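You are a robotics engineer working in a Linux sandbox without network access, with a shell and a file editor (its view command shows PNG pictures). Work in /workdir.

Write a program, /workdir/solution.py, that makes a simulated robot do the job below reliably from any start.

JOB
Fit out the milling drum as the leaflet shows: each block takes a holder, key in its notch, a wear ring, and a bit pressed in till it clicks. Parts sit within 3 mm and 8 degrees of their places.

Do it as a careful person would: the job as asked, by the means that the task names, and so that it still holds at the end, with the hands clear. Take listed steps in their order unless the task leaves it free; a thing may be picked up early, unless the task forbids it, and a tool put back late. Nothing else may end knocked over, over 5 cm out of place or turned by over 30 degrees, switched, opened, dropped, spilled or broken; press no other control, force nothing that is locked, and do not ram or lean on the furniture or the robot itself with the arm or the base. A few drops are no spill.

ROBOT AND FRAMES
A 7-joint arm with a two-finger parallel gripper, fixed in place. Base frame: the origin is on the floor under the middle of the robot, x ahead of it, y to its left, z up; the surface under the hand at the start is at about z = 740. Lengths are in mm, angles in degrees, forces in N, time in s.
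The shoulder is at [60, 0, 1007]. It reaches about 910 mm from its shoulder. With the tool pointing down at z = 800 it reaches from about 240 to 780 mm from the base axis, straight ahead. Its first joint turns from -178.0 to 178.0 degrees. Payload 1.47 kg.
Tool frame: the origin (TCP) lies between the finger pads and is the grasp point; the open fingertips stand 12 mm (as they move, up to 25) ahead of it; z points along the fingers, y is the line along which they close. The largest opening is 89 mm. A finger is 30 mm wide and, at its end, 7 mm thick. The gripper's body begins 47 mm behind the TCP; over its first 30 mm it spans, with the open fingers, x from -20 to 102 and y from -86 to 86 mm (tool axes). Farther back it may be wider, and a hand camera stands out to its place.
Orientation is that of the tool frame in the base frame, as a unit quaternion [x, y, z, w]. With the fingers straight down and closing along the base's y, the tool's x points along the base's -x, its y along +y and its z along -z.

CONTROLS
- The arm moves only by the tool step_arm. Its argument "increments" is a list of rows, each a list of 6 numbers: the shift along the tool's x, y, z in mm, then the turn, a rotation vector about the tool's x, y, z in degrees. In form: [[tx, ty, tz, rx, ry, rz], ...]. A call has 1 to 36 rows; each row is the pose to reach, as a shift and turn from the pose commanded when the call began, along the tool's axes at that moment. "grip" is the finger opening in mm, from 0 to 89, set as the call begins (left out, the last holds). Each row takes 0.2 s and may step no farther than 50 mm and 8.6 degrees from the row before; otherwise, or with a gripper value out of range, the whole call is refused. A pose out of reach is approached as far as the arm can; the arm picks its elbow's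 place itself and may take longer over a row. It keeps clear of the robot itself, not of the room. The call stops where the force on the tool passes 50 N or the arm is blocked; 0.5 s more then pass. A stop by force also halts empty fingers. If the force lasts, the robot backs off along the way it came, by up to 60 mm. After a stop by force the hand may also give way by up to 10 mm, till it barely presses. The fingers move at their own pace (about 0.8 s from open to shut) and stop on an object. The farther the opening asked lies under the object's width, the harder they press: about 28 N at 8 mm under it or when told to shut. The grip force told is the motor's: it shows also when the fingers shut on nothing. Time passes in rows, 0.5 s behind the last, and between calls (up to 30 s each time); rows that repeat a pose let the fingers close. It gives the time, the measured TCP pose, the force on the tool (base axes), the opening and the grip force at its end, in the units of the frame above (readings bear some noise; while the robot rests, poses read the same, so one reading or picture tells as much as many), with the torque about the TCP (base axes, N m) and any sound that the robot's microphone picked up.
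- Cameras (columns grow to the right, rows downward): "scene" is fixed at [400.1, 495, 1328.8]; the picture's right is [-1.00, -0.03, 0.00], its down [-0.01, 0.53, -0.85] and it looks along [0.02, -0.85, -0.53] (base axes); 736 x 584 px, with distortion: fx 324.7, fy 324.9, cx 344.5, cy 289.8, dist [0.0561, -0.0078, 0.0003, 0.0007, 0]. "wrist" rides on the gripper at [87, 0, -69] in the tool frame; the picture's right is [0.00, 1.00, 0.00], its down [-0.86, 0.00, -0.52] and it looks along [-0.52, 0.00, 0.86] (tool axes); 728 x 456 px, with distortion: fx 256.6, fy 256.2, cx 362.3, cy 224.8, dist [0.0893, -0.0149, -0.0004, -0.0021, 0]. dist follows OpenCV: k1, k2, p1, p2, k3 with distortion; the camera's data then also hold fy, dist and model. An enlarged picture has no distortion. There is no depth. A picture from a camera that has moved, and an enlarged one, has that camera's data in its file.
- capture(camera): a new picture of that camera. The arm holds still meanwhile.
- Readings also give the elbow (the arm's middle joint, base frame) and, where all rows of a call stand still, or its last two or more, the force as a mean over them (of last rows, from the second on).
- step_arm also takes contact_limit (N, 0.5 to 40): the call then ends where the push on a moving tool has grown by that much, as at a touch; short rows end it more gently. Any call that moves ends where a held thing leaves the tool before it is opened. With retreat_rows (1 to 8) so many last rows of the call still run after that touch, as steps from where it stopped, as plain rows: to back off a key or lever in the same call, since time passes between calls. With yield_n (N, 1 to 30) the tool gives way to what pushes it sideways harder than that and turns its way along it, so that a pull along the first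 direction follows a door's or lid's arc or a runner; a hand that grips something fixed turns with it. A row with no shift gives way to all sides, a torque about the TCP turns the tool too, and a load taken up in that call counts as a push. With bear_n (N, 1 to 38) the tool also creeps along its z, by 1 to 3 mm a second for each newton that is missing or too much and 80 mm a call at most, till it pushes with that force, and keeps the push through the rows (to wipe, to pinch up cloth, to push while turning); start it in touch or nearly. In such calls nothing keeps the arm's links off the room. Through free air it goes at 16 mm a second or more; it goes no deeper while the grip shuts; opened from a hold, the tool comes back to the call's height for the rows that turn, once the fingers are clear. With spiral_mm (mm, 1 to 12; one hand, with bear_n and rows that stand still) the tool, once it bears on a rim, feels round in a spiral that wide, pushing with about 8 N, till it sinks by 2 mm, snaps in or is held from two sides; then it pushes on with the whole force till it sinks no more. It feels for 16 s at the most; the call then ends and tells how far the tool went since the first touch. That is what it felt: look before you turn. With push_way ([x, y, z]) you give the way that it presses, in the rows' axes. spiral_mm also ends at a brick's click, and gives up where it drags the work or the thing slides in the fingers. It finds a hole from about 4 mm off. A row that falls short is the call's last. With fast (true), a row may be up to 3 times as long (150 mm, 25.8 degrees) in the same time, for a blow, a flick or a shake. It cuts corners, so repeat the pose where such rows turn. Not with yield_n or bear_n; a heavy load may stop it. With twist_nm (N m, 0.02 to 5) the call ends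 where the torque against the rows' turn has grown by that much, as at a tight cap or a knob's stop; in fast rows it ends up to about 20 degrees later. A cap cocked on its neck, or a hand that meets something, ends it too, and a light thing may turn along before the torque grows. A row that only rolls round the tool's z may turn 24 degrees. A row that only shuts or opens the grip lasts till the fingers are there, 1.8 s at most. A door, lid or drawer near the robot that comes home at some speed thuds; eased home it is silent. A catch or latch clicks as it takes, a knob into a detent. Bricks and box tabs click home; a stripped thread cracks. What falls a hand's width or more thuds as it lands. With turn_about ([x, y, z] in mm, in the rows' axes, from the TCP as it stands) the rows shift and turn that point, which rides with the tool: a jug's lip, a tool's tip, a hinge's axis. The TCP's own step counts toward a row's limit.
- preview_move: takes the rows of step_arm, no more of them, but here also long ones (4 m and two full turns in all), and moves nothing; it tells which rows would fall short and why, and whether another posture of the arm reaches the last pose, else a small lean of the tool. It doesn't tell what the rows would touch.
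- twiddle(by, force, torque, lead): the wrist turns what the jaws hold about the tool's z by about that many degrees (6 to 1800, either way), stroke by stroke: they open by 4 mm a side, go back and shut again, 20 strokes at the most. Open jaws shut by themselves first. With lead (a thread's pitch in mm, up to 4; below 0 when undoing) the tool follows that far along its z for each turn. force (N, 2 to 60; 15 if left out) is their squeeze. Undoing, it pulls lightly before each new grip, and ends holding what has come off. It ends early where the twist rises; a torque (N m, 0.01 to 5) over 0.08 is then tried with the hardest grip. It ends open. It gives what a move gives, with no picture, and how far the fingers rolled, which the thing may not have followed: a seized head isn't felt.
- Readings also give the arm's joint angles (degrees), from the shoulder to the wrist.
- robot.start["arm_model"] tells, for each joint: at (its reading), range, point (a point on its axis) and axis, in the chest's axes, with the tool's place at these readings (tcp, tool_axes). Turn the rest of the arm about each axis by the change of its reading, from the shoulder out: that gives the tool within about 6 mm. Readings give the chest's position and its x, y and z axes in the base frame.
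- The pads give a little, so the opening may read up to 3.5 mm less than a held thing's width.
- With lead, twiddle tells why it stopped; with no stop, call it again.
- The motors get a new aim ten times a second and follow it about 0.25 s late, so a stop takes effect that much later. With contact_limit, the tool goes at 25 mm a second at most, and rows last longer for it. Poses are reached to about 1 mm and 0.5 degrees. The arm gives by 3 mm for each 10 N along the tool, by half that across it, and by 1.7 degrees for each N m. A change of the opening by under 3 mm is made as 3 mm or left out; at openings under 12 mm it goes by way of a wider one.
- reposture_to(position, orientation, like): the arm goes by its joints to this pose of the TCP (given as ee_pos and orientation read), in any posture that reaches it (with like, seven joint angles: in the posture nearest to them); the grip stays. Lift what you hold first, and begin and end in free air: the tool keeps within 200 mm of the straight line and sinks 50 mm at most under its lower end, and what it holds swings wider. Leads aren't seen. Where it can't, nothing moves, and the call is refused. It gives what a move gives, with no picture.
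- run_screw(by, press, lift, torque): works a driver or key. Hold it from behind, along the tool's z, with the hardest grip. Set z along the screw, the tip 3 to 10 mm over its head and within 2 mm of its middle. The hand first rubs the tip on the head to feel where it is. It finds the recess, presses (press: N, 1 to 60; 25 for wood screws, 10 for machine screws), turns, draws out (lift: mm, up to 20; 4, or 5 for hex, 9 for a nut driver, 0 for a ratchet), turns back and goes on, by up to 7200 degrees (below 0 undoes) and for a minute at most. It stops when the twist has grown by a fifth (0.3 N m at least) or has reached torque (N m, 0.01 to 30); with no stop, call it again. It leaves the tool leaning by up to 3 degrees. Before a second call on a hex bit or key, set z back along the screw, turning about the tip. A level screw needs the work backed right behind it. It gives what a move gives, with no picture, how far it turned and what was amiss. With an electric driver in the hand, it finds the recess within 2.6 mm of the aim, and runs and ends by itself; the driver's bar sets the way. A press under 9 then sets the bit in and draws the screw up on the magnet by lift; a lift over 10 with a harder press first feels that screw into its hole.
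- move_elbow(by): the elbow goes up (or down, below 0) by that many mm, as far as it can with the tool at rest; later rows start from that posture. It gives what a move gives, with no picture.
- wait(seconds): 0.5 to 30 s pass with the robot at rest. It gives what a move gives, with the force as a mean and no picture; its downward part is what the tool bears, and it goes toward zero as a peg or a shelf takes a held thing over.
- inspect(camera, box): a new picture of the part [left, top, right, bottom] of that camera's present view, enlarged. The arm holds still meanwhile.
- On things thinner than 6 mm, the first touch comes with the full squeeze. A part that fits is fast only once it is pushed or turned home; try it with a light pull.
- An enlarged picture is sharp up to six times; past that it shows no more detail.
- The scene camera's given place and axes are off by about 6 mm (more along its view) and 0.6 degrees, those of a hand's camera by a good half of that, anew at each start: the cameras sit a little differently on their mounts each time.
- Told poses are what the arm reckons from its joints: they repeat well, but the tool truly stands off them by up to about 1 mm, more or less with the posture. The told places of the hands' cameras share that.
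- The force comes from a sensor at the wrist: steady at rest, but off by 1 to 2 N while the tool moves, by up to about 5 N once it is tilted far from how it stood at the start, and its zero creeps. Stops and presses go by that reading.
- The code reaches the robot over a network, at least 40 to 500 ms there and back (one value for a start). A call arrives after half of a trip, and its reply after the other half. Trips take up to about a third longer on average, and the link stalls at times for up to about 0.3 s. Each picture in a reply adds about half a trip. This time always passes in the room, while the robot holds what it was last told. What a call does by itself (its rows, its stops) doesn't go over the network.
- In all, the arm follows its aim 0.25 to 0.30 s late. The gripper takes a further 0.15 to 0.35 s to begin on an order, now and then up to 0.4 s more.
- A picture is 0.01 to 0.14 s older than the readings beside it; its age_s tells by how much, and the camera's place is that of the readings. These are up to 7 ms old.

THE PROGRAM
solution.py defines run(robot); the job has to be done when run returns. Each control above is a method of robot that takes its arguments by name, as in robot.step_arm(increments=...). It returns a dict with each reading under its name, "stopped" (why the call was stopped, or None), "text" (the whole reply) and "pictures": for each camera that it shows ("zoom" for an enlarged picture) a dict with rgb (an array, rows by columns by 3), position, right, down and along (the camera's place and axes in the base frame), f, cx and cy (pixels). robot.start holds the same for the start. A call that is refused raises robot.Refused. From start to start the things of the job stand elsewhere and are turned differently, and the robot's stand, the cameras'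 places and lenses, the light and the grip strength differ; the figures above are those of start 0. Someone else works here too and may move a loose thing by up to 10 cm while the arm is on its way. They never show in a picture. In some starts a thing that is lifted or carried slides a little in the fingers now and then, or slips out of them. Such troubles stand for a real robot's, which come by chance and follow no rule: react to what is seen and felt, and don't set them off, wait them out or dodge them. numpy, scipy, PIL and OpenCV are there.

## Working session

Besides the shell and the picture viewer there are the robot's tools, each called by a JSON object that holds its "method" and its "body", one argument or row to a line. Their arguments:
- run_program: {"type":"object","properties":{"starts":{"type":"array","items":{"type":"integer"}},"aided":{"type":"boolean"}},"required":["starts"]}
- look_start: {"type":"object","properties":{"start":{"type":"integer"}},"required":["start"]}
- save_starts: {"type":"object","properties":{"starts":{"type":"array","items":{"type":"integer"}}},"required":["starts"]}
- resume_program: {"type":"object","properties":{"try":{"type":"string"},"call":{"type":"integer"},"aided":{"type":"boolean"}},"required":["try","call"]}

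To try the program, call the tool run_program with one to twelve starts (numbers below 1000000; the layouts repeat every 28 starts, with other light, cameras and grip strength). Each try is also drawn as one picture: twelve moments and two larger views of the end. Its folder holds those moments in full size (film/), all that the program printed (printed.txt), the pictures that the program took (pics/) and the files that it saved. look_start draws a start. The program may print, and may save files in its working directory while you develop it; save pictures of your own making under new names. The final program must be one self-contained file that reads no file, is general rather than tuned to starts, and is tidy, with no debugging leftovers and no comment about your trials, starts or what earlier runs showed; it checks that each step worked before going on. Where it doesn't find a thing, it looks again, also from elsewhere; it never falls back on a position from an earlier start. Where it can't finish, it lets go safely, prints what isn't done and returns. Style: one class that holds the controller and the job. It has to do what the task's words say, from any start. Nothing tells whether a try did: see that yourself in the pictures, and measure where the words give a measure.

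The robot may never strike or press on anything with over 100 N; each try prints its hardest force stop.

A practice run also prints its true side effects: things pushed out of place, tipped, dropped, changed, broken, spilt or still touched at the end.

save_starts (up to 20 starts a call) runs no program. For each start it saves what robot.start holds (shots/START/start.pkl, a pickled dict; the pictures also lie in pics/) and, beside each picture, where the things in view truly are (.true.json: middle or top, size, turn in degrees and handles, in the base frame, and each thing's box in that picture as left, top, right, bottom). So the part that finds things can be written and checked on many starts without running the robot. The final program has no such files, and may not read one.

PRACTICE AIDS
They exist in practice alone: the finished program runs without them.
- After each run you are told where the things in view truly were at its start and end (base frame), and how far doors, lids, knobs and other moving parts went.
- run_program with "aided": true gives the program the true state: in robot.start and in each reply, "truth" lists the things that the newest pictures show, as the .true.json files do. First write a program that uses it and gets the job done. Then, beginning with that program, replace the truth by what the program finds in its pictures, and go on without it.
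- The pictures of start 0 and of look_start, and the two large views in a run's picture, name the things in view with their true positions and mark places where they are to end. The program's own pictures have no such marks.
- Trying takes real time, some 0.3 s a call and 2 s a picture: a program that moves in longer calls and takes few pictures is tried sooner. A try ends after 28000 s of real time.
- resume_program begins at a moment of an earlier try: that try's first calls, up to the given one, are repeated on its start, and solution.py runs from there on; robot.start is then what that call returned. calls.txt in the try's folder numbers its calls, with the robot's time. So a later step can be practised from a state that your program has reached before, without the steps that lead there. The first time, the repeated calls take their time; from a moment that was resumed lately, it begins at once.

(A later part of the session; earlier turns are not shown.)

```bash
cd /workdir/dev; cat p1_base.py p2_arm.py
```

```text
"""Fits out a milling drum: a holder, a wear ring and a cutter bit for each of its four blocks.

Lengths are in mm, angles in degrees, forces in N. Poses are 4 x 4 matrices in the base frame.
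"""
from contextlib import suppress
from itertools import product
from types import SimpleNamespace

import cv2
import numpy as np
from scipy import ndimage
from scipy.optimize import least_squares
from scipy.spatial import ConvexHull
from scipy.spatial.transform import Rotation

X, Y, Z = np.eye(3)


# ---------------------------------------------------------------- geometry

def unit(v):
    v = np.asarray(v, float)
    return v / (np.linalg.norm(v, axis=-1, keepdims=True) + 1e-12)


def pose(place=(0, 0, 0), turn=(0, 0, 0)):
    """The pose with this place and this rotation vector; either may be a stack."""
    place, turn = np.broadcast_arrays(np.asarray(place, float), np.asarray(turn, float))
    out = np.zeros(place.shape[:-1] + (4, 4))
    rotation = Rotation.from_rotvec(np.radians(turn).reshape(-1, 3))
    out[..., :3, :3] = rotation.as_matrix().reshape(place.shape + (3,))
    out[..., :3, 3] = place
    out[..., 3, 3] = 1
    return out


def spin(axis, angle):
    return pose(turn=np.multiply.outer(angle, axis))


def frame(place, z, x):
    """The pose at this place with this z axis, and its x axis as near as can be to x."""
    z = unit(z)
    y = unit(np.cross(z, x))
    out = pose(place)
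    out[:3, :3] = np.c_[np.cross(y, z), y, z]
    return out


def inverse(T):
    return np.linalg.inv(T)


def apply(T, points):
    return np.asarray(points, float) @ np.swapaxes(T[..., :3, :3], -1, -2) + (
        T[..., None, :3, 3] if T.ndim > 2 else T[:3, 3])


def turn_of(T):
    return Rotation.from_matrix(T[..., :3, :3]).as_rotvec(degrees=True)


def angle(a, b):
    return np.degrees(np.arccos(np.clip((unit(a) * unit(b)).sum(-1), -1, 1)))


def heading(v):
    return np.degrees(np.arctan2(v[..., 1], v[..., 0]))


def level(bearing):
    """The horizontal unit vector with this heading."""
    a = np.radians(bearing)
    return np.stack([np.cos(a), np.sin(a), 0 * a], -1)


def wrap(a):
    return (a + 180) % 360 - 180


def soft(value, edge, width):
    """A smooth step from 0 to 1 as the value passes the edge."""
    return np.clip(0.5 + (value - edge) / (2 * width), 0, 1)


def box(x, y, z):
    return np.array(list(product(x, y, z)), float)


def barrel(*profile):
    """The corners of a convex body of revolution with this (radius, height) profile."""
    return np.vstack([level(np.arange(0, 360, 22.5)) * r + Z * z for r, z in profile])


def solid(corners):
    """A convex body as its corners, its bounding planes and its bounding sphere."""
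    planes = np.unique(ConvexHull(corners).equations.round(4), axis=0)
    middle = (corners.min(0) + corners.max(0)) / 2
    return SimpleNamespace(corners=corners, planes=planes, middle=middle,
                           radius=np.linalg.norm(corners - middle, axis=1).max())


def placed(T, solids):
    back = inverse(T)
    return [SimpleNamespace(corners=apply(T, s.corners), planes=s.planes @ back,
                            middle=apply(T, s.middle), radius=s.radius) for s in solids]


def gap(points, solids, most=30.0):
    """The distance of each point from the nearest solid (below 0 inside), up to `most`."""
    flat = np.ascontiguousarray(points.reshape(-1, 3).T, np.float32)
    out = np.full(flat.shape[1], most, np.float32)
    low, high = flat.min(1), flat.max(1)
    for s in solids:
        a, b = np.float32([s.corners.min(0) - most, s.corners.max(0) + most])
        if (a < high).all() and (b > low).all():
            near = np.flatnonzero(((flat > a[:, None]) & (flat < b[:, None])).all(0))
            planes = np.float32(s.planes)
            out[near] = np.minimum(out[near], (planes[:, :3] @ flat[:, near] + planes[:, 3:]).max(0))
    return out.reshape(points.shape[:-1])


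def first_hit(origin, ways, solids, shrink=0.0):
    """How far rays from the origin along these unit vectors run till they meet a solid."""
    out = np.full(len(ways), np.inf)
    for s in solids:
        to = s.middle - origin
        near = np.flatnonzero(to @ to - (ways @ to) ** 2 < s.radius ** 2)
        if len(near):
            rate = s.planes[:, :3] @ ways[near].T
            rate[np.abs(rate) < 1e-9] = 1e-9
            run = -(s.planes[:, :3] @ origin + s.planes[:, 3] + shrink)[:, None] / rate
            enter = np.where(rate < 0, run, 0).max(0)
            leave = np.where(rate > 0, run, np.inf).min(0)
            out[near] = np.minimum(out[near], np.where(enter < leave, enter, np.inf))
    return out


def skin(corners, pitch):
    """Points on the faces of a six-faced body whose corners are in the order of box()."""
    c = corners.reshape(2, 2, 2, 3)
    steps = [np.linspace(0, 1, int(np.linalg.norm(np.diff(c, axis=k), axis=-1).max() / pitch) + 2)
             for k in range(3)]
    t = np.array(list(product(*steps)))
    t = t[((t == 0) | (t == 1)).any(1)]
    w = np.stack([1 - t, t], -1)
    return np.einsum('ni,nj,nk,ijkd->nd', w[:, 0], w[:, 1], w[:, 2], c)


def line(a, b, count):
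    """Edge points: rows of a place and a tangent."""
    a, b = np.asarray(a, float), np.asarray(b, float)
    t = np.linspace(0.1, 0.9, count)[:, None]
    return np.hstack([a + t * (b - a), np.tile(unit(b - a), (count, 1))])


def circle(radius, centre, count, start=0, end=360):
    a = start + (np.arange(count) + 0.5) / count * (end - start)
    return np.hstack([level(a) * radius + centre, level(a + 90)])


def moved(T, edges):
    return np.hstack([apply(T, edges[:, :3]), edges[:, 3:] @ T[:3, :3].T])


# ---------------------------------------------------------------- the things of the job

BENCH_HEIGHT = 740.0

# The drum's frame lies on the bench under its middle, with x away from the side that the blocks
# lean to. A block's frame lies in the mouth of its bore, with z out of it and x to the notch.
BLOCKS = [pose(place) @ spin(Z, 180) @ spin(Y, lean) for place, lean in (
    ((63.9, -120, 108.1), 16), ((29.9, -40, 121.1), 22),
    ((-5.3, 40, 130.6), 28), ((-41.3, 120, 136.3), 34))]
BLOCK_FACE = np.vstack(
    [line((-29, -28, 0), (-29, 28, 0), 10), circle(14.1, 0, 24, 30, 330)]
    + [line((a, s * b, 0), (c, s * d, 0), count) for s in (1, -1) for a, b, c, d, count in (
        (-29, 28, 19, 28, 8), (19, 28, 29, 20, 3), (29, 20, 29, 5.6, 3), (14, 5.6, 29, 5.6, 4))])
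FACES = np.vstack([moved(block, BLOCK_FACE) for block in BLOCKS])
SHELL = [pose((-78, 0, -216.5)) @ spin(Y, lean) @ pose(300 * Z) for lean in (1, 11, 21, 31)]
DRUM = [solid(corners) for corners in (
    [box((-98.5, 98.5), (-207, 207), (0, 10))]
    + [barrel((11, 10), (9, 19)) + (x, y, 0) for x in (-74, 74) for y in (-190, 190)]
    + [apply(T, box((-26, 26), (-170, 170), (-14, 0))) for T in SHELL]
    + [np.array([(x, y + t, z) for t in (-5, 5) for x, z in ((-85, 10), (85, 10), (85, 25),
                                                             (0, 60), (-85, 70))], float)
       for y in (-140, 140)]
    + [apply(T, [(x, y, z) for y in (-28, 28)
                 for x, z in ((29, 0), (-29, 0), (-30.5, -33), (-17.5, -100), (29, -90))])
       for T in BLOCKS])]

# The bench top reaches this far in the drum's frame; its back strip holds stores.
BENCH_X, BENCH_Y = (-220, 365), (-650, 650)
STORES = [solid(box((365, 800), (-900, 900), (0, 240))), solid(box((500, 800), (-900, 900), (0, 900)))]

# A part's frame lies in its underside with z along its axis; a holder's key is on its x side.
KEY = np.array([(x, y, z) for y in (-5, 5)
                for x, z in ((12, 23), (27, 23), (27, 60.4), (21.4, 67), (12, 67))], float)
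KEY_EDGES = np.vstack(
    [line((a, y, b), (c, y, d), count) for y in (-5, 5) for a, b, c, d, count in (
        (27, 25, 27, 60.4, 8), (27, 60.4, 21.5, 67, 3), (21.5, 36, 21.5, 67, 6), (15, 24, 27, 24, 3))]
    + [line((x, -5, z), (x, 5, z), 3) for x, z in ((27, 60.4), (21.9, 67), (27, 23))])
PROFILES = {
    'holder': [((11.7, 0), (13.7, 2), (13.7, 35)), ((22, 35), (22, 75.5), (20.5, 77)),
               ((13.4, 77), (13.4, 82), (12.4, 83))],
    'ring': [((22, 0), (22, 10))],
    'bit': [((8, 0), (9.7, 2), (9.7, 44)), ((19, 44), (19, 55.5)), ((15, 55.5), (15, 62)),
            ((17.2, 62), (9, 83)), ((8.5, 83), (5, 92), (0.3, 97))]}
RIMS = {
    'holder': ((11.7, 0), (13.7, 2), (22, 35), (22, 75.5), (20.5, 77), (13.4, 82), (10.4, 83)),
    'ring': ((21.8, 10), (14.2, 10)),
    'bit': ((8, 0), (19, 44), (19, 55.5), (17.2, 62), (9, 83))}
MIDDLE = {'holder': 50.0, 'ring': 5.0, 'bit': 55.0}
PARTS = tuple(PROFILES)
FLIPPED = pose(10 * Z, 180 * X)     # a ring is the same either way up

# How high a fitted part's underside lies over its block's face, and how far it has to go from
# where it begins to enter. A bit's retainer bites over the last stretch, and holds it there.
SEAT = {'holder': -35.0, 'ring': 42.0, 'bit': 8.0}
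TRAVEL = {'holder': 35.0, 'ring': 6.0, 'bit': 40.0}
RETAINED = 20.0

# The wooden stands: half width, height and the radius of their four holes.
STANDS = {'holder stand': (70, 36, 15), 'bit stand': (65, 40, 11.2)}
LEAFLET_TOP = np.array([112.0, 0, 265])

SHAPES = {kind: [solid(barrel(*piece)) for piece in pieces] for kind, pieces in PROFILES.items()}
SURFACE = {kind: np.vstack([s.corners for s in solids]) for kind, solids in SHAPES.items()}
SHAPES['key'] = [solid(KEY)]
SHAPES['leaflet'] = [solid(np.array([p + Y * y for y in (-210, 210) for p in (
    0 * X, LEAFLET_TOP, LEAFLET_TOP + 81 * X, 193 * X)]))]
SHAPES.update({kind: [solid(box((-half, half), (-half, half), (0, height)))]
               for kind, (half, height, _) in STANDS.items()})
EDGES = {kind: np.vstack([circle(r, Z * z, int(r) + 8) for r, z in rims])
         for kind, rims in RIMS.items()}
EDGES['leaflet'] = np.vstack([line(-210 * Y, 210 * Y, 40)] + [
    line(Y * y, Y * y + 0.5 * LEAFLET_TOP, 14) for y in (-210, 210)])
EDGES.update({kind: np.vstack([moved(spin(Z, a), np.vstack([
    line((half, -half, height), (half, half, height), 8), circle(hole, (37, 37, height), 14)]))
    for a in (0, 90, 180, 270)]) for kind, (half, height, hole) in STANDS.items()})

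# First guesses for the joints, each with the elbow's swivel; all but the first serve near the base.
POSTURES = ((0, (0, 0, 0, 110, 0, 65, 0)), (90, (80, 20, -70, 160, 35, 40, 0)),
            (-90, (-80, 20, 70, 160, -35, 40, 0)))
WRIST_CAMERA = frame((87, 0, -69.6), (-0.517, 0, 0.856), Y)
ALL_WAYS = np.vstack([(spin(Z, np.linspace(0, 360, count, False)) @ spin(Y, tilt))[:, :3, 2]
                      for tilt, count in ((0, 1), (20, 8), (45, 14), (70, 20), (90, 24), (110, 20),
                                          (135, 14), (160, 8), (180, 1))])
SHOVES = np.arange(20, 101, 20)
NO_PLAN = SimpleNamespace(cost=np.inf, thing=None, act=None)
FAINT = 0.3     # if a picture bears out a smaller share of a model's edges, the thing isn't there
SURE = 0.42     # from this share on, a fit is believed
GOOD = 0.56     # from this share on, no other pose is tried
IN_VIEW = 9     # so many of the hand's pieces can show in the wrist camera


def fingertip(opening):
    """How far the fingertips stand ahead of the TCP at this opening."""
    return np.sqrt(51.7 ** 2 - (opening / 2 - 10) ** 2) - 26.5


def hand_pieces(opening):
    """The hand in the tool frame, as six-faced bodies, each with the pitch to sample it at."""
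    y, z = opening / 2, fingertip(opening)
    corner = z - 60 - 20 * (opening / 89) ** 0.7
    link = np.array([(x, *p) for x in (-7, 7) for p in (
        (y + 12, z - 55), (y + 18, z - 42), (y + 38, corner - 14), (y + 51, corner + 3))])
    finger = [(box((-15.5, 15.5), (y, y + 7.5), (z - 40, z)), 4),
              (box((-8.5, 8.5), (y + 7.5, y + 14), (z - 40, z - 8)), 6),
              (box((-14, 14), (y + 2, y + 19), (z - 56, z - 38)), 8), (link, 8)]
    body = box((-25, 25), (-52, 52), (-155, -47))
    body[::2, 0] *= 1.5
    stalk = box((35, 88), (-6, 6), (-128, -112))
    stalk[4:, 2] += 32
    return finger + [(c * (1, -1, 1), pitch) for c, pitch in finger] + [
        (body, 14), (stalk, 14), (box((76, 108), (-15, 15), (-99, -65)), 12),
        (box((-55, -30), (-18, 18), (-121, -80)), 12),
        (box((-42, 42), (-55, 55), (-280, -155)), 25)]


def grips(kind, first_roll=0.0):
    """The ways to hold a part: the tool's poses in the part's frame, their widths and their costs.

    They come as arrays by style and by roll about the part's axis. A style is a pitch about the
    closing line and a place on the pads; with a pitch above 0 the camera faces the part's foot.
    """
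    styles = []
    for pitch in [-8, 8, *range(-60, 61, 15)] if kind == 'ring' else range(-165, 181, 15):
        sine, cosine = abs(np.sin(np.radians(pitch))), np.cos(np.radians(pitch))
        if kind == 'ring':
            # The pads' lowest corners stay just off the bench, so far to one side of the ring's axis.
            asides = {0: (15.5, 7.5, 23.5), 8: (10, 20), 15: (5.5, 13)}.get(
                abs(pitch), [(45 - abs(pitch)) / 5.5])
            places = [(5, np.copysign(1, pitch) * (15.5 - 3.5 * sine - aside * cosine),
                       3.5 * cosine - aside * sine, abs(pitch) / 15 + 0.5 * (k > 0))
                      for k, aside in enumerate(asides)]
        elif kind == 'holder':
            places = [(57.5, 0, 12, 0), (57.5, 6, 8, 0.5), (57.5, -6, 8, 0.5), (66, 0, 7, 0.8),
                      (55, 0, 4, 1.5)]
        else:
            places = [(50, 0, 13, 0), (50, 0, 8, 0.2), (50, 0, 4, 0.7)] + [
                (50, sign * side, 8, 0.2) for sign in (1, -1) for side in (5, 9.5)]
            if 45 <= abs(pitch) <= 135:
                places += [(24, 0, 7, 2.0), (12, 0, 7, 2.5)]
        styles += [(pitch, *place) for place in places]
    pitch, height, side, reach, cost = np.array(styles).T[..., None]
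    rolls = first_roll + np.arange(0, 360, 15)
    centred = pose(height[..., None] * Z) @ spin(Z, rolls) @ spin(Y, 180 - pitch)
    widths = np.where(height < 44, 19.4, 38.0) if kind == 'bit' else np.full(height.shape, 44.0)
    bulge, across = np.zeros(centred.shape[:2]), level(rolls)[:, 1]
    if kind == 'holder':
        # The key may lie under a pad; unless it lies flat on it, the holder is apt to roll.
        x, y, z = np.moveaxis(apply(inverse(centred), KEY_EDGES[:, :3]), -1, 0)
        under = (np.abs(x + side[..., None]) < 16) & (z < reach[..., None] + 0.5)
        bulge = np.maximum(0, (np.abs(y) * under).max(-1) - 22)
        cost = cost + np.minimum(bulge, 1) * np.where(np.abs(across) > 0.99, 1, 4)
    shift = np.stack(np.broadcast_arrays(-side, -np.sign(across) * bulge / 2,
                                         reach - fingertip(widths + bulge)), -1)
    found = centred @ pose(shift), widths + bulge, cost + np.abs(pitch) / 90 + 0 * bulge
    if kind != 'holder':
        return found
    # A holder also just fits between the fingers end to end.
    endwise = (pose(41.5 * Z) @ spin(Z, rolls) @ spin(Y, 90) @ spin(Z, [[90], [-90]])
               @ pose(Z * (8 - fingertip(83))))
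    return tuple(map(np.vstack, zip(found, (endwise, np.full((2, 24), 83.0), np.full((2, 24), 6.0)))))


def overhang(kind, grip):
    """How far short of its seat a part is when the pads of this grip come down on the ring."""
    if kind != 'bit':
        return np.zeros(grip.shape[:-2])
    pad = apply(grip, skin(box((-15.5, 15.5), (0, 0.1), fingertip(38) - np.array([40, 0])), 2))
    over_ring = np.hypot(pad[..., 0], pad[..., 1]) < 13
    return np.maximum(0, 44.5 - np.where(over_ring, pad[..., 2], np.inf).min(-1))


def on_the_way_in(kind):
    """Poses of a part along its way into its seat, in the seat's frame."""
    return pose(np.outer(np.arange(0, TRAVEL[kind], 4), Z))


def ways_out(tools):
    """Two ways along which the fingers slide off a part: the most upward one, and straight back."""
    closing = tools[..., :3, 1]
    return np.array([unit(Z - closing * closing[..., 2:]), -tools[..., :3, 2]])


def cheapest(plans):
    """The plan to prefer: a cheap one, that fits the part at once, of a part already looked at."""
    return min((plan for plan in plans if plan.cost < np.inf), default=NO_PLAN,
               key=lambda plan: plan.cost + 2 * (plan.act == 'shift') - 2 * plan.thing.examined)


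class Trouble(Exception):
    """A step didn't work out."""


class Lost(Trouble):
    """A step didn't work out, and a part has to be looked for again."""

    def __init__(self, why, thing):
        super().__init__(why)
        self.thing = thing


class DrumFitter:
    """The controller and the job."""

    def __init__(self, robot):
        self.robot = robot
        self.held = None                # the part in the fingers
        self.sounds = []
        self.read(robot.start)
        self.chest = pose(robot.start['chest position'])
        self.chest[:3, :3] = np.transpose(robot.start['chest axes'])
        self.arm = {key: np.array(value, float) for key, value in robot.start['arm_model'].items()}
        self.shoulder = apply(self.chest, self.arm['point'][1])
        self.lens = robot.start['pictures']['wrist']
        self.mount = np.eye(4)          # the wrist camera's true pose in its told pose
        self.wood = None                # the bench's colour in the wrist camera
        self.bench = BENCH_HEIGHT
        self.drum = None
        self.things = []
        self.mishaps = []               # tool poses at which something went wrong
        self.refuted = {kind: [] for kind in PARTS}     # spots where a close look found no part
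        self.setbacks = {kind: np.zeros(len(BLOCKS)) for kind in PARTS}
        self.sound_up_to = None         # the last stage after which the drum was looked over

    # ------------------------------------------------------------ the arm

    def read(self, reply):
        self.reply = reply
        self.tool = pose(reply['ee_pos'],
                         Rotation.from_quat(reply['orientation']).as_rotvec(degrees=True))
        self.joints = np.array(reply['joint angles'], float)
        self.opening = reply['gripper_width']
        self.sounds.append(str(reply.get('heard', '')))
        if self.held is not None and (self.opening < 6 or 'left the tool' in str(reply.get('stopped'))):
            thing, self.held = self.held, None
            thing.pose = self.tool @ thing.in_hand
            raise Lost(f'the {thing.kind} slipped out of the fingers', thing)
        return reply

    def forward(self, joints):
        """For a stack of joint angles: the tool's poses, and the joints' points and axes."""
        arm = self.arm
        T = np.tile(self.chest, (len(joints), 1, 1))
        points, axes = [], []
        for point, axis, turned in zip(arm['point'], unit(arm['axis']), (joints - arm['at']).T):
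            points.append(T[:, :3, :3] @ point + T[:, :3, 3])
            axes.append(T[:, :3, :3] @ axis)
            step = spin(axis, turned)
            step[:, :3, 3] = point - step[:, :3, :3] @ point
            T = T @ step
        tool = frame(arm['tcp'], arm['tool_axes'][2], arm['tool_axes'][0])
        return T @ tool, np.stack(points, 1), np.stack(axes, 1)

    def solve(self, poses, q, swivel):
        """Joint angles near q for a stack of poses, with the elbow swung so many mm to the left,
        and the strain of each: 0 if easy, more near the arm's limits, infinite if out of reach."""
        left = unit(np.cross(Z, poses[:, :3, 3] - 247 * poses[:, :3, 2] - self.shoulder))
        for _ in range(20):
            T, points, axes = self.forward(q)
            aside = swivel - ((points[:, 3] - self.shoulder) * left).sum(1)
            miss = np.c_[poses[:, :3, 3] - T[:, :3, 3], 4 * turn_of(poses @ inverse(T)), 0.1 * aside]
            swing = np.radians(np.cross(axes, points[:, 3:4] - points)) @ left[..., None]
            swing[:, 3:] = 0
            J = np.concatenate([np.radians(np.cross(axes, T[:, None, :3, 3] - points)), 4 * axes,
                                0.1 * swing], 2)
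            step = (J @ np.linalg.solve(J.transpose(0, 2, 1) @ J + 0.03 * np.eye(7),
                                        miss[..., None]))[..., 0]
            q = q + step * np.minimum(1, 25 / (np.abs(step).max(1, keepdims=True) + 1e-9))
            q[:, 3] = np.clip(q[:, 3], 26, 179)
        q = wrap(q)
        strain = (np.maximum(0, 55 - q[:, 3]) / 25 + np.maximum(0, q[:, 3] - 145) / 20
                  + np.maximum(0, 25 - q[:, 5]) / 25 + np.maximum(0, q[:, 5] - 130) / 30
                  + np.maximum(0, np.abs(q[:, 4]) - 90) / 50
                  + np.maximum(0, np.abs(q[:, 6]) - 120) / 60 + np.abs(swivel) / 90
                  + np.maximum(0, np.abs(q[:, 1]) - 15) * (q[:, 3] > 140) / 20)
        low, high = self.arm['range'].T
        fine = ((np.linalg.norm(miss[:, :6], axis=1) < 1)
                & (q > low + 6).all(1) & (q < high - 6).all(1))
        return q, np.where(fine, strain, np.inf)

    def postures(self, poses, like=None):
        """The easiest joint angles for a stack of poses (or those near `like`), and their strain."""
        if like is not None:
            q = np.broadcast_to(like, (len(poses), 7))
            T, points, _ = self.forward(q)
            left = unit(np.cross(Z, T[:, :3, 3] - 247 * T[:, :3, 2] - self.shoulder))
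            return self.solve(poses, q, ((points[:, 3] - self.shoulder) * left).sum(1))
        wrist = poses[:, :3, 3] - 247 * poses[:, :3, 2] - self.shoulder
        joints, strain = np.zeros((len(poses), 7)), np.full(len(poses), np.inf)
        todo = np.arange(len(poses))
        for swivel, seed in POSTURES:
            q = np.tile(np.array(seed, float), (len(todo), 1))
            q[:, 0] += heading(wrist[todo])
            twist = inverse(self.forward(q)[0]) @ poses[todo]
            q[:, 6] = np.degrees(np.arctan2(twist[:, 1, 0] - twist[:, 0, 1],
                                            twist[:, 0, 0] + twist[:, 1, 1]))
            q, cost = self.solve(poses[todo], q, swivel)
            better = (cost < strain[todo]) | (swivel == 0)
            joints[todo[better]], strain[todo[better]] = q[better], cost[better]
            todo = np.flatnonzero((strain > 1.2) & (np.linalg.norm(wrist, axis=1) < 380))
            if not len(todo):
                break
        return joints, strain

    def follow(self, poses, pace=45.0, **options):
        """Moves the tool through these poses; returns why it was stopped, or None."""
        path, last = [], self.tool
        for T in poses:
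            shift, turn = T[:3, 3] - last[:3, 3], turn_of(inverse(last) @ T)
            count = int(max(np.linalg.norm(shift) / pace, np.linalg.norm(turn) / 7.5)) + 1
            path += [pose(shift * t) @ last @ pose(turn=turn * t)
                     for t in np.arange(1, count + 1) / count]
            last = T
        start = self.tool
        for k in range(0, len(path), 36):
            steps = inverse(start) @ np.array(path[k:k + 36])
            rows = np.hstack([steps[:, :3, 3], turn_of(steps)])
            if self.read(self.robot.step_arm(increments=rows.tolist(), **options))['stopped']:
                return self.reply['stopped']
            start = path[k:k + 36][-1]
        return None

    def offset(self, T):
        """How far the tool is from this pose, with a degree counted as 2 mm."""
        miss = inverse(self.tool) @ T
        return max(np.linalg.norm(miss[:3, 3]), 2 * np.linalg.norm(turn_of(miss)))

        self.read(self.robot.step_arm(increments=[[0.0] * 6], grip=float(np.clip(opening, 0, 89))))
```

```bash
cd /workdir/dev; cat p3_cam.py p4_move.py
```

```text
    # ------------------------------------------------------------ pictures

    def view(self, picture, on_hand=True):
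        """A picture with its camera, and with the hand as it stood when it was taken."""
        told = frame(picture['position'], picture['along'], picture['right'])
        lab = cv2.cvtColor(picture['rgb'].astype(np.float32) / 255, cv2.COLOR_RGB2Lab)
        return SimpleNamespace(
            rgb=picture['rgb'], lab=cv2.GaussianBlur(lab, (0, 0), 0.8) * np.float32([1, 1.3, 1.3]),
            told=told, camera=told @ self.mount if on_hand else told, lens=picture,
            tool=self.tool, maps=None,
            hand=placed(self.tool, [solid(c) for c, _ in hand_pieces(self.opening)[:IN_VIEW]]))

    @staticmethod
    def pixels(camera, lens, points):
        """Where points show in a picture; far outside it if they are out of the lens's field."""
        p = (points - camera[:3, 3]) @ camera[:3, :3]
        depth = np.maximum(p[..., 2], 1e-3)
        x, y = p[..., 0] / depth, p[..., 1] / depth
        r2 = x * x + y * y
        if 'dist' in lens:
            k1, k2, p1, p2, k3 = lens['dist']
            gain = 1 + r2 * (k1 + r2 * (k2 + r2 * k3))
            x, y = (x * gain + 2 * p1 * x * y + p2 * (r2 + 2 * x * x),
                    y * gain + 2 * p2 * x * y + p1 * (r2 + 2 * y * y))
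        out = np.stack([lens['cx'] + lens['f'] * x, lens['cy'] + lens.get('fy', lens['f']) * y], -1)
        out[r2 > 4] = -1000
        return out.astype(np.float32)

    def sample(self, view, image, points, outside=np.nan):
        """The image's values where the points show."""
        at = self.pixels(view.camera, view.lens, points).reshape(-1, 2)
        count = len(at)
        at = np.pad(at, ((0, -count % 512), (0, 0))).reshape(-1, 512, 2)
        values = cv2.remap(image, at, None, cv2.INTER_LINEAR, borderValue=(outside,) * 4)
        return values.reshape(-1, *image.shape[2:])[:count].reshape(
            points.shape[:-1] + image.shape[2:])

    def in_sight(self, view, points, solids, shrink=0.5):
        """Which of the points lie in the picture, with no solid before them."""
        eye, at = view.camera[:3, 3], self.pixels(view.camera, view.lens, points)
        framed = ((at > 0) & (at < view.rgb.shape[1::-1])).all(1)
        return framed & (first_hit(eye, unit(points - eye), solids, shrink)
                         > np.linalg.norm(points - eye, axis=1))

    def photograph(self, points):
        """An enlarged wrist picture that holds these points."""
        at = self.pixels(self.tool @ WRIST_CAMERA @ self.mount, self.lens, points)
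        size = np.array(self.lens['rgb'].shape[1::-1])
        low, high = np.clip(at.min(0), 0, size), np.clip(at.max(0), 0, size)
        half = size / 2 * np.clip(((high - low) / size).max(), 1 / 6, 1)
        middle = np.clip((low + high) / 2, half, size - half)
        area = np.r_[middle - half, middle + half].round().astype(int).tolist()
        return self.view(self.robot.inspect(camera='wrist', box=area)['pictures']['zoom'])

    # ------------------------------------------------------------ fitting models to edges

    def seek(self, view, edges, reach):
        """Looks across each model edge for the picture's edge, up to `reach` mm to either side.

        Returns the directions looked along, how far off the edges lie, and how clear they are.
        """
        points, tangents = edges[:, :3], edges[:, 3:]
        rays = points - view.camera[:3, 3]
        across = unit(np.cross(rays, tangents))
        pixel = np.median(rays @ view.camera[:3, 2]) / view.lens['f']
        reach = max(reach, 2 * pixel)
        count = int(np.clip(reach / (0.6 * pixel), 4, 24))
        step = reach / count
        offsets = np.arange(-count - 2, count + 3) * step
        probes = (points[:, None, None] + offsets[:, None, None] * across[:, None, None]
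                  + np.array([-1, 0, 1])[:, None] * max(0.7, 1.5 * pixel) * tangents[:, None, None])
        colour = self.sample(view, view.lab, probes).mean(2)
        change = np.linalg.norm(colour[:, 2:] - colour[:, :-2], axis=2) / min(1, step / pixel)
        inside = np.isfinite(change[:, count + 1])
        change = np.nan_to_num(change)
        before, here, after = change[:, :-2], change[:, 1:-1], change[:, 2:]
        offsets = offsets[2:-2]
        merit = (np.sqrt(here) * ((here > before) & (here >= after))
                 * np.exp(-1.2 * (offsets / reach) ** 2))
        best = np.arange(len(edges)), merit.argmax(1)
        bend = np.minimum(before[best] - 2 * here[best] + after[best], -1e-6)
        shift = offsets[best[1]] + step * np.clip((before[best] - after[best]) / (2 * bend), -1, 1)
        clear = soft(here[best], 3.5, 2.5) * (merit[best] > 0)
        return SimpleNamespace(points=points[inside], across=across[inside], shift=shift[inside],
                               clear=clear[inside], inside=inside, pixel=pixel, reach=reach)

    @staticmethod
    def robust_step(J, shift, clear, scale, stiffness, pull):
        """The parameter change that best explains the shifts, with little heed to stray ones."""
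        change = np.zeros(J.shape[1])
        for widen in (3, 2, 1.4, 1, 1):
            weight = clear / (1 + ((shift - J @ change) / (scale * widen)) ** 2) ** 2
            change = np.linalg.solve((J.T * weight) @ J + np.diag(stiffness + 1e-2),
                                     (J.T * weight) @ shift + stiffness * pull)
        return change

    def fit(self, T, model, views, reaches, stiffness=0.0, anchor=None, calibrate=False):
        """Refines a pose till the edges that model(T, view) gives lie on the pictures' edges.

        `stiffness` ties the pose to the anchor pose (at first, to itself), in its own axes.
        With `calibrate`, the wrist camera's mount is refined too.
        """
        anchor = T if anchor is None else anchor
        stiffness = np.broadcast_to(stiffness, 6)
        if calibrate:
            stiffness = np.r_[stiffness, 0.05, 0.05, 0.05, 4, 4, 4]
        for reach in reaches:
            rows, found = [], []
            for view in views:
                edges = model(T, view)
                if len(edges):
                    e = self.seek(view, edges, reach)
                    rows.append(np.hstack([
                        sign * np.hstack([e.across @ F[:3, :3], np.radians(
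                            np.cross(e.points - F[:3, 3], e.across)) @ F[:3, :3]])
                        for sign, F in [(1, T), (-1, view.camera)][:1 + calibrate]]))
                    found.append(np.c_[e.shift, e.clear, np.full(len(e.shift), e.reach / 3)])
            if not rows:
                break
            pull = np.concatenate([np.r_[D[:3, 3], turn_of(D)] for D in [
                inverse(T) @ anchor, inverse(self.mount)][:1 + calibrate]])
            change = self.robust_step(np.vstack(rows), *np.vstack(found).T, stiffness, pull)
            T = T @ pose(change[:3], change[3:6])
            if calibrate:
                self.mount = self.mount @ pose(change[6:9], change[9:])
                for view in views:
                    view.camera = view.told @ self.mount
        return T

    def agreement(self, T, model, views, slack=0.7):
        """The share of a model's visible edges that the pictures bear out."""
        marks = [np.zeros(8)]
        for view in views:
            edges = model(T, view)
            if len(edges):
                e = self.seek(view, edges, 2 * slack)
                marks.append(e.clear * np.exp(-0.5 * (e.shift / max(slack, 0.7 * e.pixel)) ** 2))
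        return np.concatenate(marks).mean()

    def best_fit(self, starts, model, views, reaches, stiffness=0.0):
        """The best of the fits from several starting poses, with its agreement."""
        rough = [self.fit(T, model, views, reaches[:2], stiffness) for T in starts]
        rough.sort(key=lambda T: -self.agreement(T, model, views, reaches[1] / 4))
        fits = [self.fit(T, model, views, reaches[1:], stiffness) for T in rough[:4]]
        marks = [self.agreement(T, model, views) for T in fits]
        return fits[np.argmax(marks)], max(marks)

    # ------------------------------------------------------------ finding the drum

    def drum_edges(self, T, view):
        edges = moved(T, FACES)
        return edges[self.in_sight(view, edges[:, :3], view.hand + placed(T, DRUM), 1.0)]

    def spot_drum(self, views):
        """The drum's rough pose from its row of yellow blocks, and how well that matches."""
        pitch = 5.0
        axis = np.arange(-1000, 1000, pitch)
        plane = np.stack([*np.meshgrid(axis, axis), np.full((len(axis),) * 2, self.bench + 100)], -1)
        layers = []
        for view in views:
            r, g, b = np.moveaxis(np.log(view.rgb.astype(np.float32) + 8), -1, 0)
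            yellow = soft(g - b, 0.8, 0.15) * soft(r - g, 0.55, -0.1) * soft(g, 4.0, 0.2)
            layers.append(self.sample(view, yellow, plane))
        seen = np.isfinite(layers)
        yellow = (np.nansum(layers, 0) / np.maximum(seen.sum(0), 1)).astype(np.float32)
        yellow[np.abs(np.linalg.norm(plane[..., :2], axis=-1) - 600) > 400] = 0
        local = plane[160:241, 160:241] * (1, 1, 0)
        best = 0, None
        for yaw in range(0, 360, 4):
            back = apply(spin(Z, -yaw), local)
            template = sum((np.abs(back - apply(T, (0, 0, -25)) * (1, 1, 0)) < (40, 30, 1)).all(-1)
                           for T in BLOCKS).astype(np.float32)
            template = template / template.sum() - 1.5 / template.size
            match = cv2.filter2D(yellow, -1, template)
            match[angle(plane * (1, 1, 0), level(yaw)) > 60] = 0
            at = np.unravel_index(match.argmax(), match.shape)
            if match[at] > best[0]:
                best = match[at], pose(plane[at] - 100 * Z, Z * yaw)
        return best

    # ------------------------------------------------------------ getting about

    def obstacles(self, *ignored):
        """All that the hand has to keep clear of, but for the bench and the ignored things."""
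        solids = [] if self.drum is None else placed(self.drum, DRUM + STORES)
        for thing in self.things:
            if thing is not self.held and not any(thing is other for other in ignored):
                solids += placed(thing.pose, SHAPES[thing.kind] + SHAPES['key'] * thing.keyed)
        return solids

    def hand_points(self, opening, coarse=1.0):
        return np.vstack([skin(c, pitch * coarse) for c, pitch in hand_pieces(opening)])

    def moving_points(self):
        """Points on the hand and on what it holds, in the tool frame."""
        held = [] if self.held is None else [apply(self.held.in_hand, SURFACE[self.held.kind])]
        return np.vstack([self.hand_points(self.opening, 2)] + held)

    def room(self, poses, points, solids, most=30.0):
        """For each tool pose, how far these points of the tool stay from solids and bench."""
        world = apply(poses, points)
        return np.minimum(gap(world, solids, most), world[..., 2] - self.bench).min(-1)

    def inland(self, points):
        """How far these points lie behind the bench's front edge."""
        return apply(inverse(self.drum), points)[..., 0] - BENCH_X[0]

    def raised(self, T, height, like):
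        """A clear way up from a pose to this height: the poses at its bend and at its top, and the
        joints there. It is as upright as can be, but keeps a held part well over the bench."""
        out = unit((T[:3, 3] - self.shoulder) * (1, 1, 0))
        away, left, upright = box((0, -30, -60, -100, -150, 40, 80, 130),
                                  (0, -25, 25, -60, 60, -110, 110), (0, 0.55)).T
        rise = max(0, height - T[2, 3])
        tops = np.outer(away, out) + np.outer(left, np.cross(Z, out)) + Z * rise
        bends = np.where(upright[:, None] > 0, np.outer(upright * rise, Z), tops / 2)
        joints, strain = self.postures(pose(np.vstack([tops, bends])) @ T, like)
        costs = strain.reshape(2, -1).max(0) + np.hypot(away, left) / 100 + upright
        if self.held is not None:
            costs += np.maximum(0, 170 - self.inland(T[:3, 3] + tops)) / 40
        points, solids = self.moving_points(), self.obstacles()
        for k in np.argsort(costs):
            if np.isfinite(costs[k]) and costs[k] == costs.min():
                count = int(np.linalg.norm(tops[k]) / 25) + 3
                shifts = np.linspace([0 * Z, bends[k]], [bends[k], tops[k]], count, axis=1)
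                room = self.room(pose(shifts.reshape(-1, 3)) @ T, points, solids, 10)
                costs[k] += (room[0] - room.min()) / 2 if room.min() > min(room[0], 4) - 2 else np.inf
        best = costs.argmin()
        if np.isfinite(costs[best]):
            return pose([bends[best], tops[best]]) @ T, joints[best]
        return None

    def route(self, goal, like, floor):
        """The lowest clear way to the goal: the way up, the joints to cross over to, the way down."""
        points, solids = self.moving_points(), self.obstacles()
        ends = self.room(np.array([self.tool, goal]), points, solids)
        lowest = max(floor, min(self.tool[2, 3], goal[2, 3]))
        if self.held is None and self.offset(goal) > 120:
            lowest = max(lowest, self.bench + 140)
        best = -np.inf, None
        for height in np.arange(lowest, max(lowest, self.bench + 420) + 1, 30):
            up, down = self.raised(self.tool, height, self.joints), self.raised(goal, height, like)
            if up is None or down is None:
                continue
            count = int(np.abs(down[1] - up[1]).max() / 3) + 2
            path = self.forward(np.linspace(up[1], down[1], count))[0]
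            near = np.linalg.norm(path[:, None, :3, 3] - [self.tool[:3, 3], goal[:3, 3]], axis=2)
            wanted = np.minimum(25, (np.minimum(ends, 25) - 3 + 0.12 * near).min(1))
            spare = (self.room(path, points, solids) - wanted).min()
            if spare > best[0]:
                best = spare, (up[0], down[1], [down[0][0], goal])
            if spare >= 0:
                break
        return best[1] if best[0] > -8 else None

    def swing(self, joints):
        """Turns the joints evenly to these angles, in hops so short that each goes straight."""
        count = int((np.abs(joints - self.joints) / [50, 35, 50, 50, 70, 60, 120]).max()) + 1
        hops = np.linspace(self.joints, joints, count + 1)[1:]
        for hop, T in zip(hops, self.forward(hops)[0]):
            try:
                stopped = self.read(self.robot.reposture_to(
                    position=T[:3, 3].tolist(), like=hop.tolist(),
                    orientation=Rotation.from_matrix(T[:3, :3]).as_quat().tolist()))['stopped']
            except self.robot.Refused:
                stopped = self.follow(self.forward(np.linspace(self.joints, hop, 8)[1:])[0])
                stopped = stopped or (self.offset(T) > 10 and 'the arm is in its own way')
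            if stopped:
                return stopped
        return None

    def travel(self, goal, floor=0.0, then=None):
        """Takes the hand to a pose in free air, in the posture that suits the pose after it."""
        then = goal if then is None else then
        way = self.route(goal, self.postures(then[None])[0][0], floor)
        stopped = 'no clear way'
        if way is not None:
            up, joints, down = way
            stopped = self.offset(up[-1]) > 3 and self.follow(up)
            stopped = stopped or self.swing(joints)
            for path in (down, [goal]):
                if not stopped and self.offset(goal) > 3:
                    stopped = self.follow(path)
        if self.offset(goal) > 5:
            self.mishaps.append(then)
            self.note('short', inverse(goal) @ self.tool, self.joints.round())
            raise Trouble(f"the arm didn't get where it was sent ({stopped or 'out of reach'})")

    # ------------------------------------------------------------ the first look round

    def aimed(self, target, distance, way, side):
        """The tool pose from which the wrist camera looks straight at the target."""
        T = frame((0, 0, 0), way, side)
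        return pose(target - apply(T @ WRIST_CAMERA, Z * distance)) @ T

    def overhead(self, spot, half=250.0, height=490.0):
        """A picture of this patch of the bench from above it, or as near to that as the arm gets."""
        out = (spot - self.shoulder) * (1, 1, 0)
        distance, out = np.linalg.norm(out), unit(out)
        reach = np.clip(distance, 370, 700)
        eye = self.shoulder * (1, 1, 0) + out * reach + Z * (self.bench + height)
        lean = np.degrees(np.arctan2(distance - reach, height)) + 16
        self.travel(self.aimed(eye, 0, np.tan(np.radians(lean)) * out - Z, out),
                    eye[2] - 160)
        left = np.cross(Z, out)
        return self.photograph(spot * (1, 1, 0) + Z * self.bench
                               + half * np.array([out, -out, left, -left]))

    def unfold(self):
        """Brings the elbow up and forward, from where the arm is free to go anywhere."""
        out = unit((self.tool[:3, 3] - self.shoulder) * (1, 1, 0))
        height = self.bench + 380
        with suppress(Trouble):
            self.travel(frame(self.shoulder * (1, 1, 0) + 460 * out + Z * height, -Z, out), height)

    def place_drum(self, spot):
        """Fits the drum's pose in a picture of this spot; returns that picture if it shows there."""
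        view = self.overhead(spot)
        match, guess = self.spot_drum([view])
        if match > 0.2:
            starts = [guess @ pose((x, y, 0), Z * yaw)
                      for x, y, yaw in product((-10, 0, 10), (-10, 0, 10), (-4, 0, 4))]
            T, mark = self.best_fit(starts, self.drum_edges, [view], (10, 7, 5, 4, 3),
                                    [0, 0, 0.05, 1e4, 1e4, 0])
            if mark > 0.55:
                self.drum = T
                return view
        raise Trouble("the drum isn't there")

    def find_drum(self):
        """Finds the drum and calibrates the wrist camera on it; returns the pictures taken."""
        match, guess = self.spot_drum([self.view(self.robot.start['pictures']['scene'], False)])
        spots = [guess[:3, 3]] if match > 0.05 else []
        spots += [self.shoulder + 520 * level(heading(self.tool[:3, 3] - self.shoulder) + a)
                  for a in (0, -40, 40, -80, 80)]
        for spot in spots:
            self.unfold()
            with suppress(Trouble):
                views = [self.place_drum(spot)]
                views += self.views_of_blocks()
                self.calibrate(views)
                return views[1:]
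        raise Trouble("didn't find the drum")

    def views_of_blocks(self):
        """Pictures of the blocks' faces, with the hand turned another way for each."""
        faces = apply(self.drum, FACES[:, :3])
        middle, axes, views = faces.mean(0), self.drum[:3, :3], []
        for way, side in (((0.6, 0, -1), X), ((0.2, 0.15, -1), Y), ((0, 0, -1), X),
                          ((0.2, -0.15, -1), -Y)):
            poses = np.array([self.aimed(middle, distance, axes @ way, axes @ side)
                              for distance in range(300, 460, 20)])
            usable = np.isfinite(self.postures(poses)[1]) & (poses[:, 2, 3] > self.bench + 315)
            if usable.any():
                with suppress(Trouble):
                    self.travel(poses[usable.argmax()], self.bench + 315)
                    views.append(self.photograph(middle + 1.1 * (faces - middle)))
        return views

    def calibrate(self, views):
        """Solves for the camera's mount and the drum's pose from several pictures of it."""
        local, seen = FACES[::10, :3], []
        for view in views:
            starts = [pose(view.camera[:3, :2] @ shift) @ self.drum
                      for shift in product((-12, -6, 0, 6, 12), repeat=2)]
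            T, mark = self.best_fit(starts, self.drum_edges, [view], (6, 4, 3, 2, 1.5),
                                    [0, 0, 0.05, 300, 300, 30])
            if mark > 0.55:
                seen.append((view, apply(inverse(view.camera) @ T, local)))
        if len(seen) < 3:
            raise Trouble("couldn't make out the drum's blocks")

        def unpack(x):
            return pose(x[:3], x[3:6]), self.drum @ pose(x[6:9], Z * x[9])

        def misses(x):
            mount, drum = unpack(x)
            return np.concatenate([x[:6] * [0.2, 0.2, 0.2, 2, 2, 2]] + [
                (apply(view.told @ mount, points) - apply(drum, local)).ravel()
                for view, points in seen])

        self.mount, self.drum = unpack(least_squares(misses, np.zeros(10)).x)
        self.adjust([view for view, _ in seen], (3, 2, 1.5, 1, 1))

    def adjust(self, views, reaches):
        """Refines the camera's mount and the drum's pose in those pictures that show the blocks."""
        for view in views:
            view.camera = view.told @ self.mount
        showing = [view for view in views if len(self.drum_edges(self.drum, view)) > 60]
        self.drum = self.fit(self.drum, self.drum_edges, showing, reaches,
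                             [0, 0, 0, 1e4, 1e4, 0], calibrate=True)
        self.bench = self.drum[2, 3]
        for view in views:
            view.camera = view.told @ self.mount

    def survey(self, near=None):
        """Pictures of the bench or a patch of it, so close that each spot shows in several."""
        if near is None:
            spots = [(x, way * y, 0) for x, way in ((-70, 1), (170, -1)) for y in range(-460, 461, 230)]
            half, height = 250, 490
        else:
            x, y, _ = apply(inverse(self.drum), near)
            spots = [(np.clip(x + a, -130, 260), y + b, 0)
                     for a, b in ((-90, -110), (90, -110), (90, 110), (-90, 110))]
            half, height = 230, 440
        views = []
        for spot in apply(self.drum, spots):
            with suppress(Trouble):
                views.append(self.overhead(spot, half, height))
        if not views:
            raise Trouble("couldn't get a look at the bench")
        return views

    def close_look(self, spot, count=3, half=65.0, facing=None):
        """Pictures of what lies about this spot, from near by and from different sides, or from
        the side that a given direction faces."""
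        out = unit((spot - self.shoulder) * (1, 1, 0))
        solids = self.obstacles()
        poses, costs = [], []
        for tilt, bearing, distance, dip in product((15, 35, 55), range(0, 360, 45),
                                                    (200, 270, 350), (0, 22)):
            way = level(heading(out) + bearing) * np.tan(np.radians(tilt)) - Z
            camera = frame(spot - distance * unit(way), way, np.cross(out, Z)) @ spin(X, -dip)
            poses.append(camera @ inverse(WRIST_CAMERA))
            costs.append(distance / 100 + abs(tilt - 30) / 30)
        poses = np.array(poses)
        ways = apply(poses, WRIST_CAMERA[:3, 3:].T)[:, 0] - spot
        costs = np.array(costs) + self.postures(poses)[1] + np.maximum(0, poses[:, 2, 2] + 0.6) * 5
        costs[self.room(poses, self.hand_points(self.opening, 2), solids) < 22] = np.inf
        beyond = [s for s in solids if gap(spot[None], [s])[0] > 12]
        costs[first_hit(spot, unit(ways), beyond) < np.linalg.norm(ways, axis=1)] += 3
        if facing is not None:
            costs += angle(ways, facing) / 12
        views, misses = [], 0
        while len(views) < count and np.isfinite(costs.min()):
            best = costs.argmin()
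            costs += 5 * np.maximum(0, 1 - angle(ways, ways[best]) / 55)
            costs[best] = np.inf
            try:
                self.travel(poses[best])
            except Trouble:
                misses += 1
                if misses > 2:
                    raise
                continue
            views.append(self.photograph(spot + half * np.vstack([np.eye(3), -np.eye(3)])))
        return views
```

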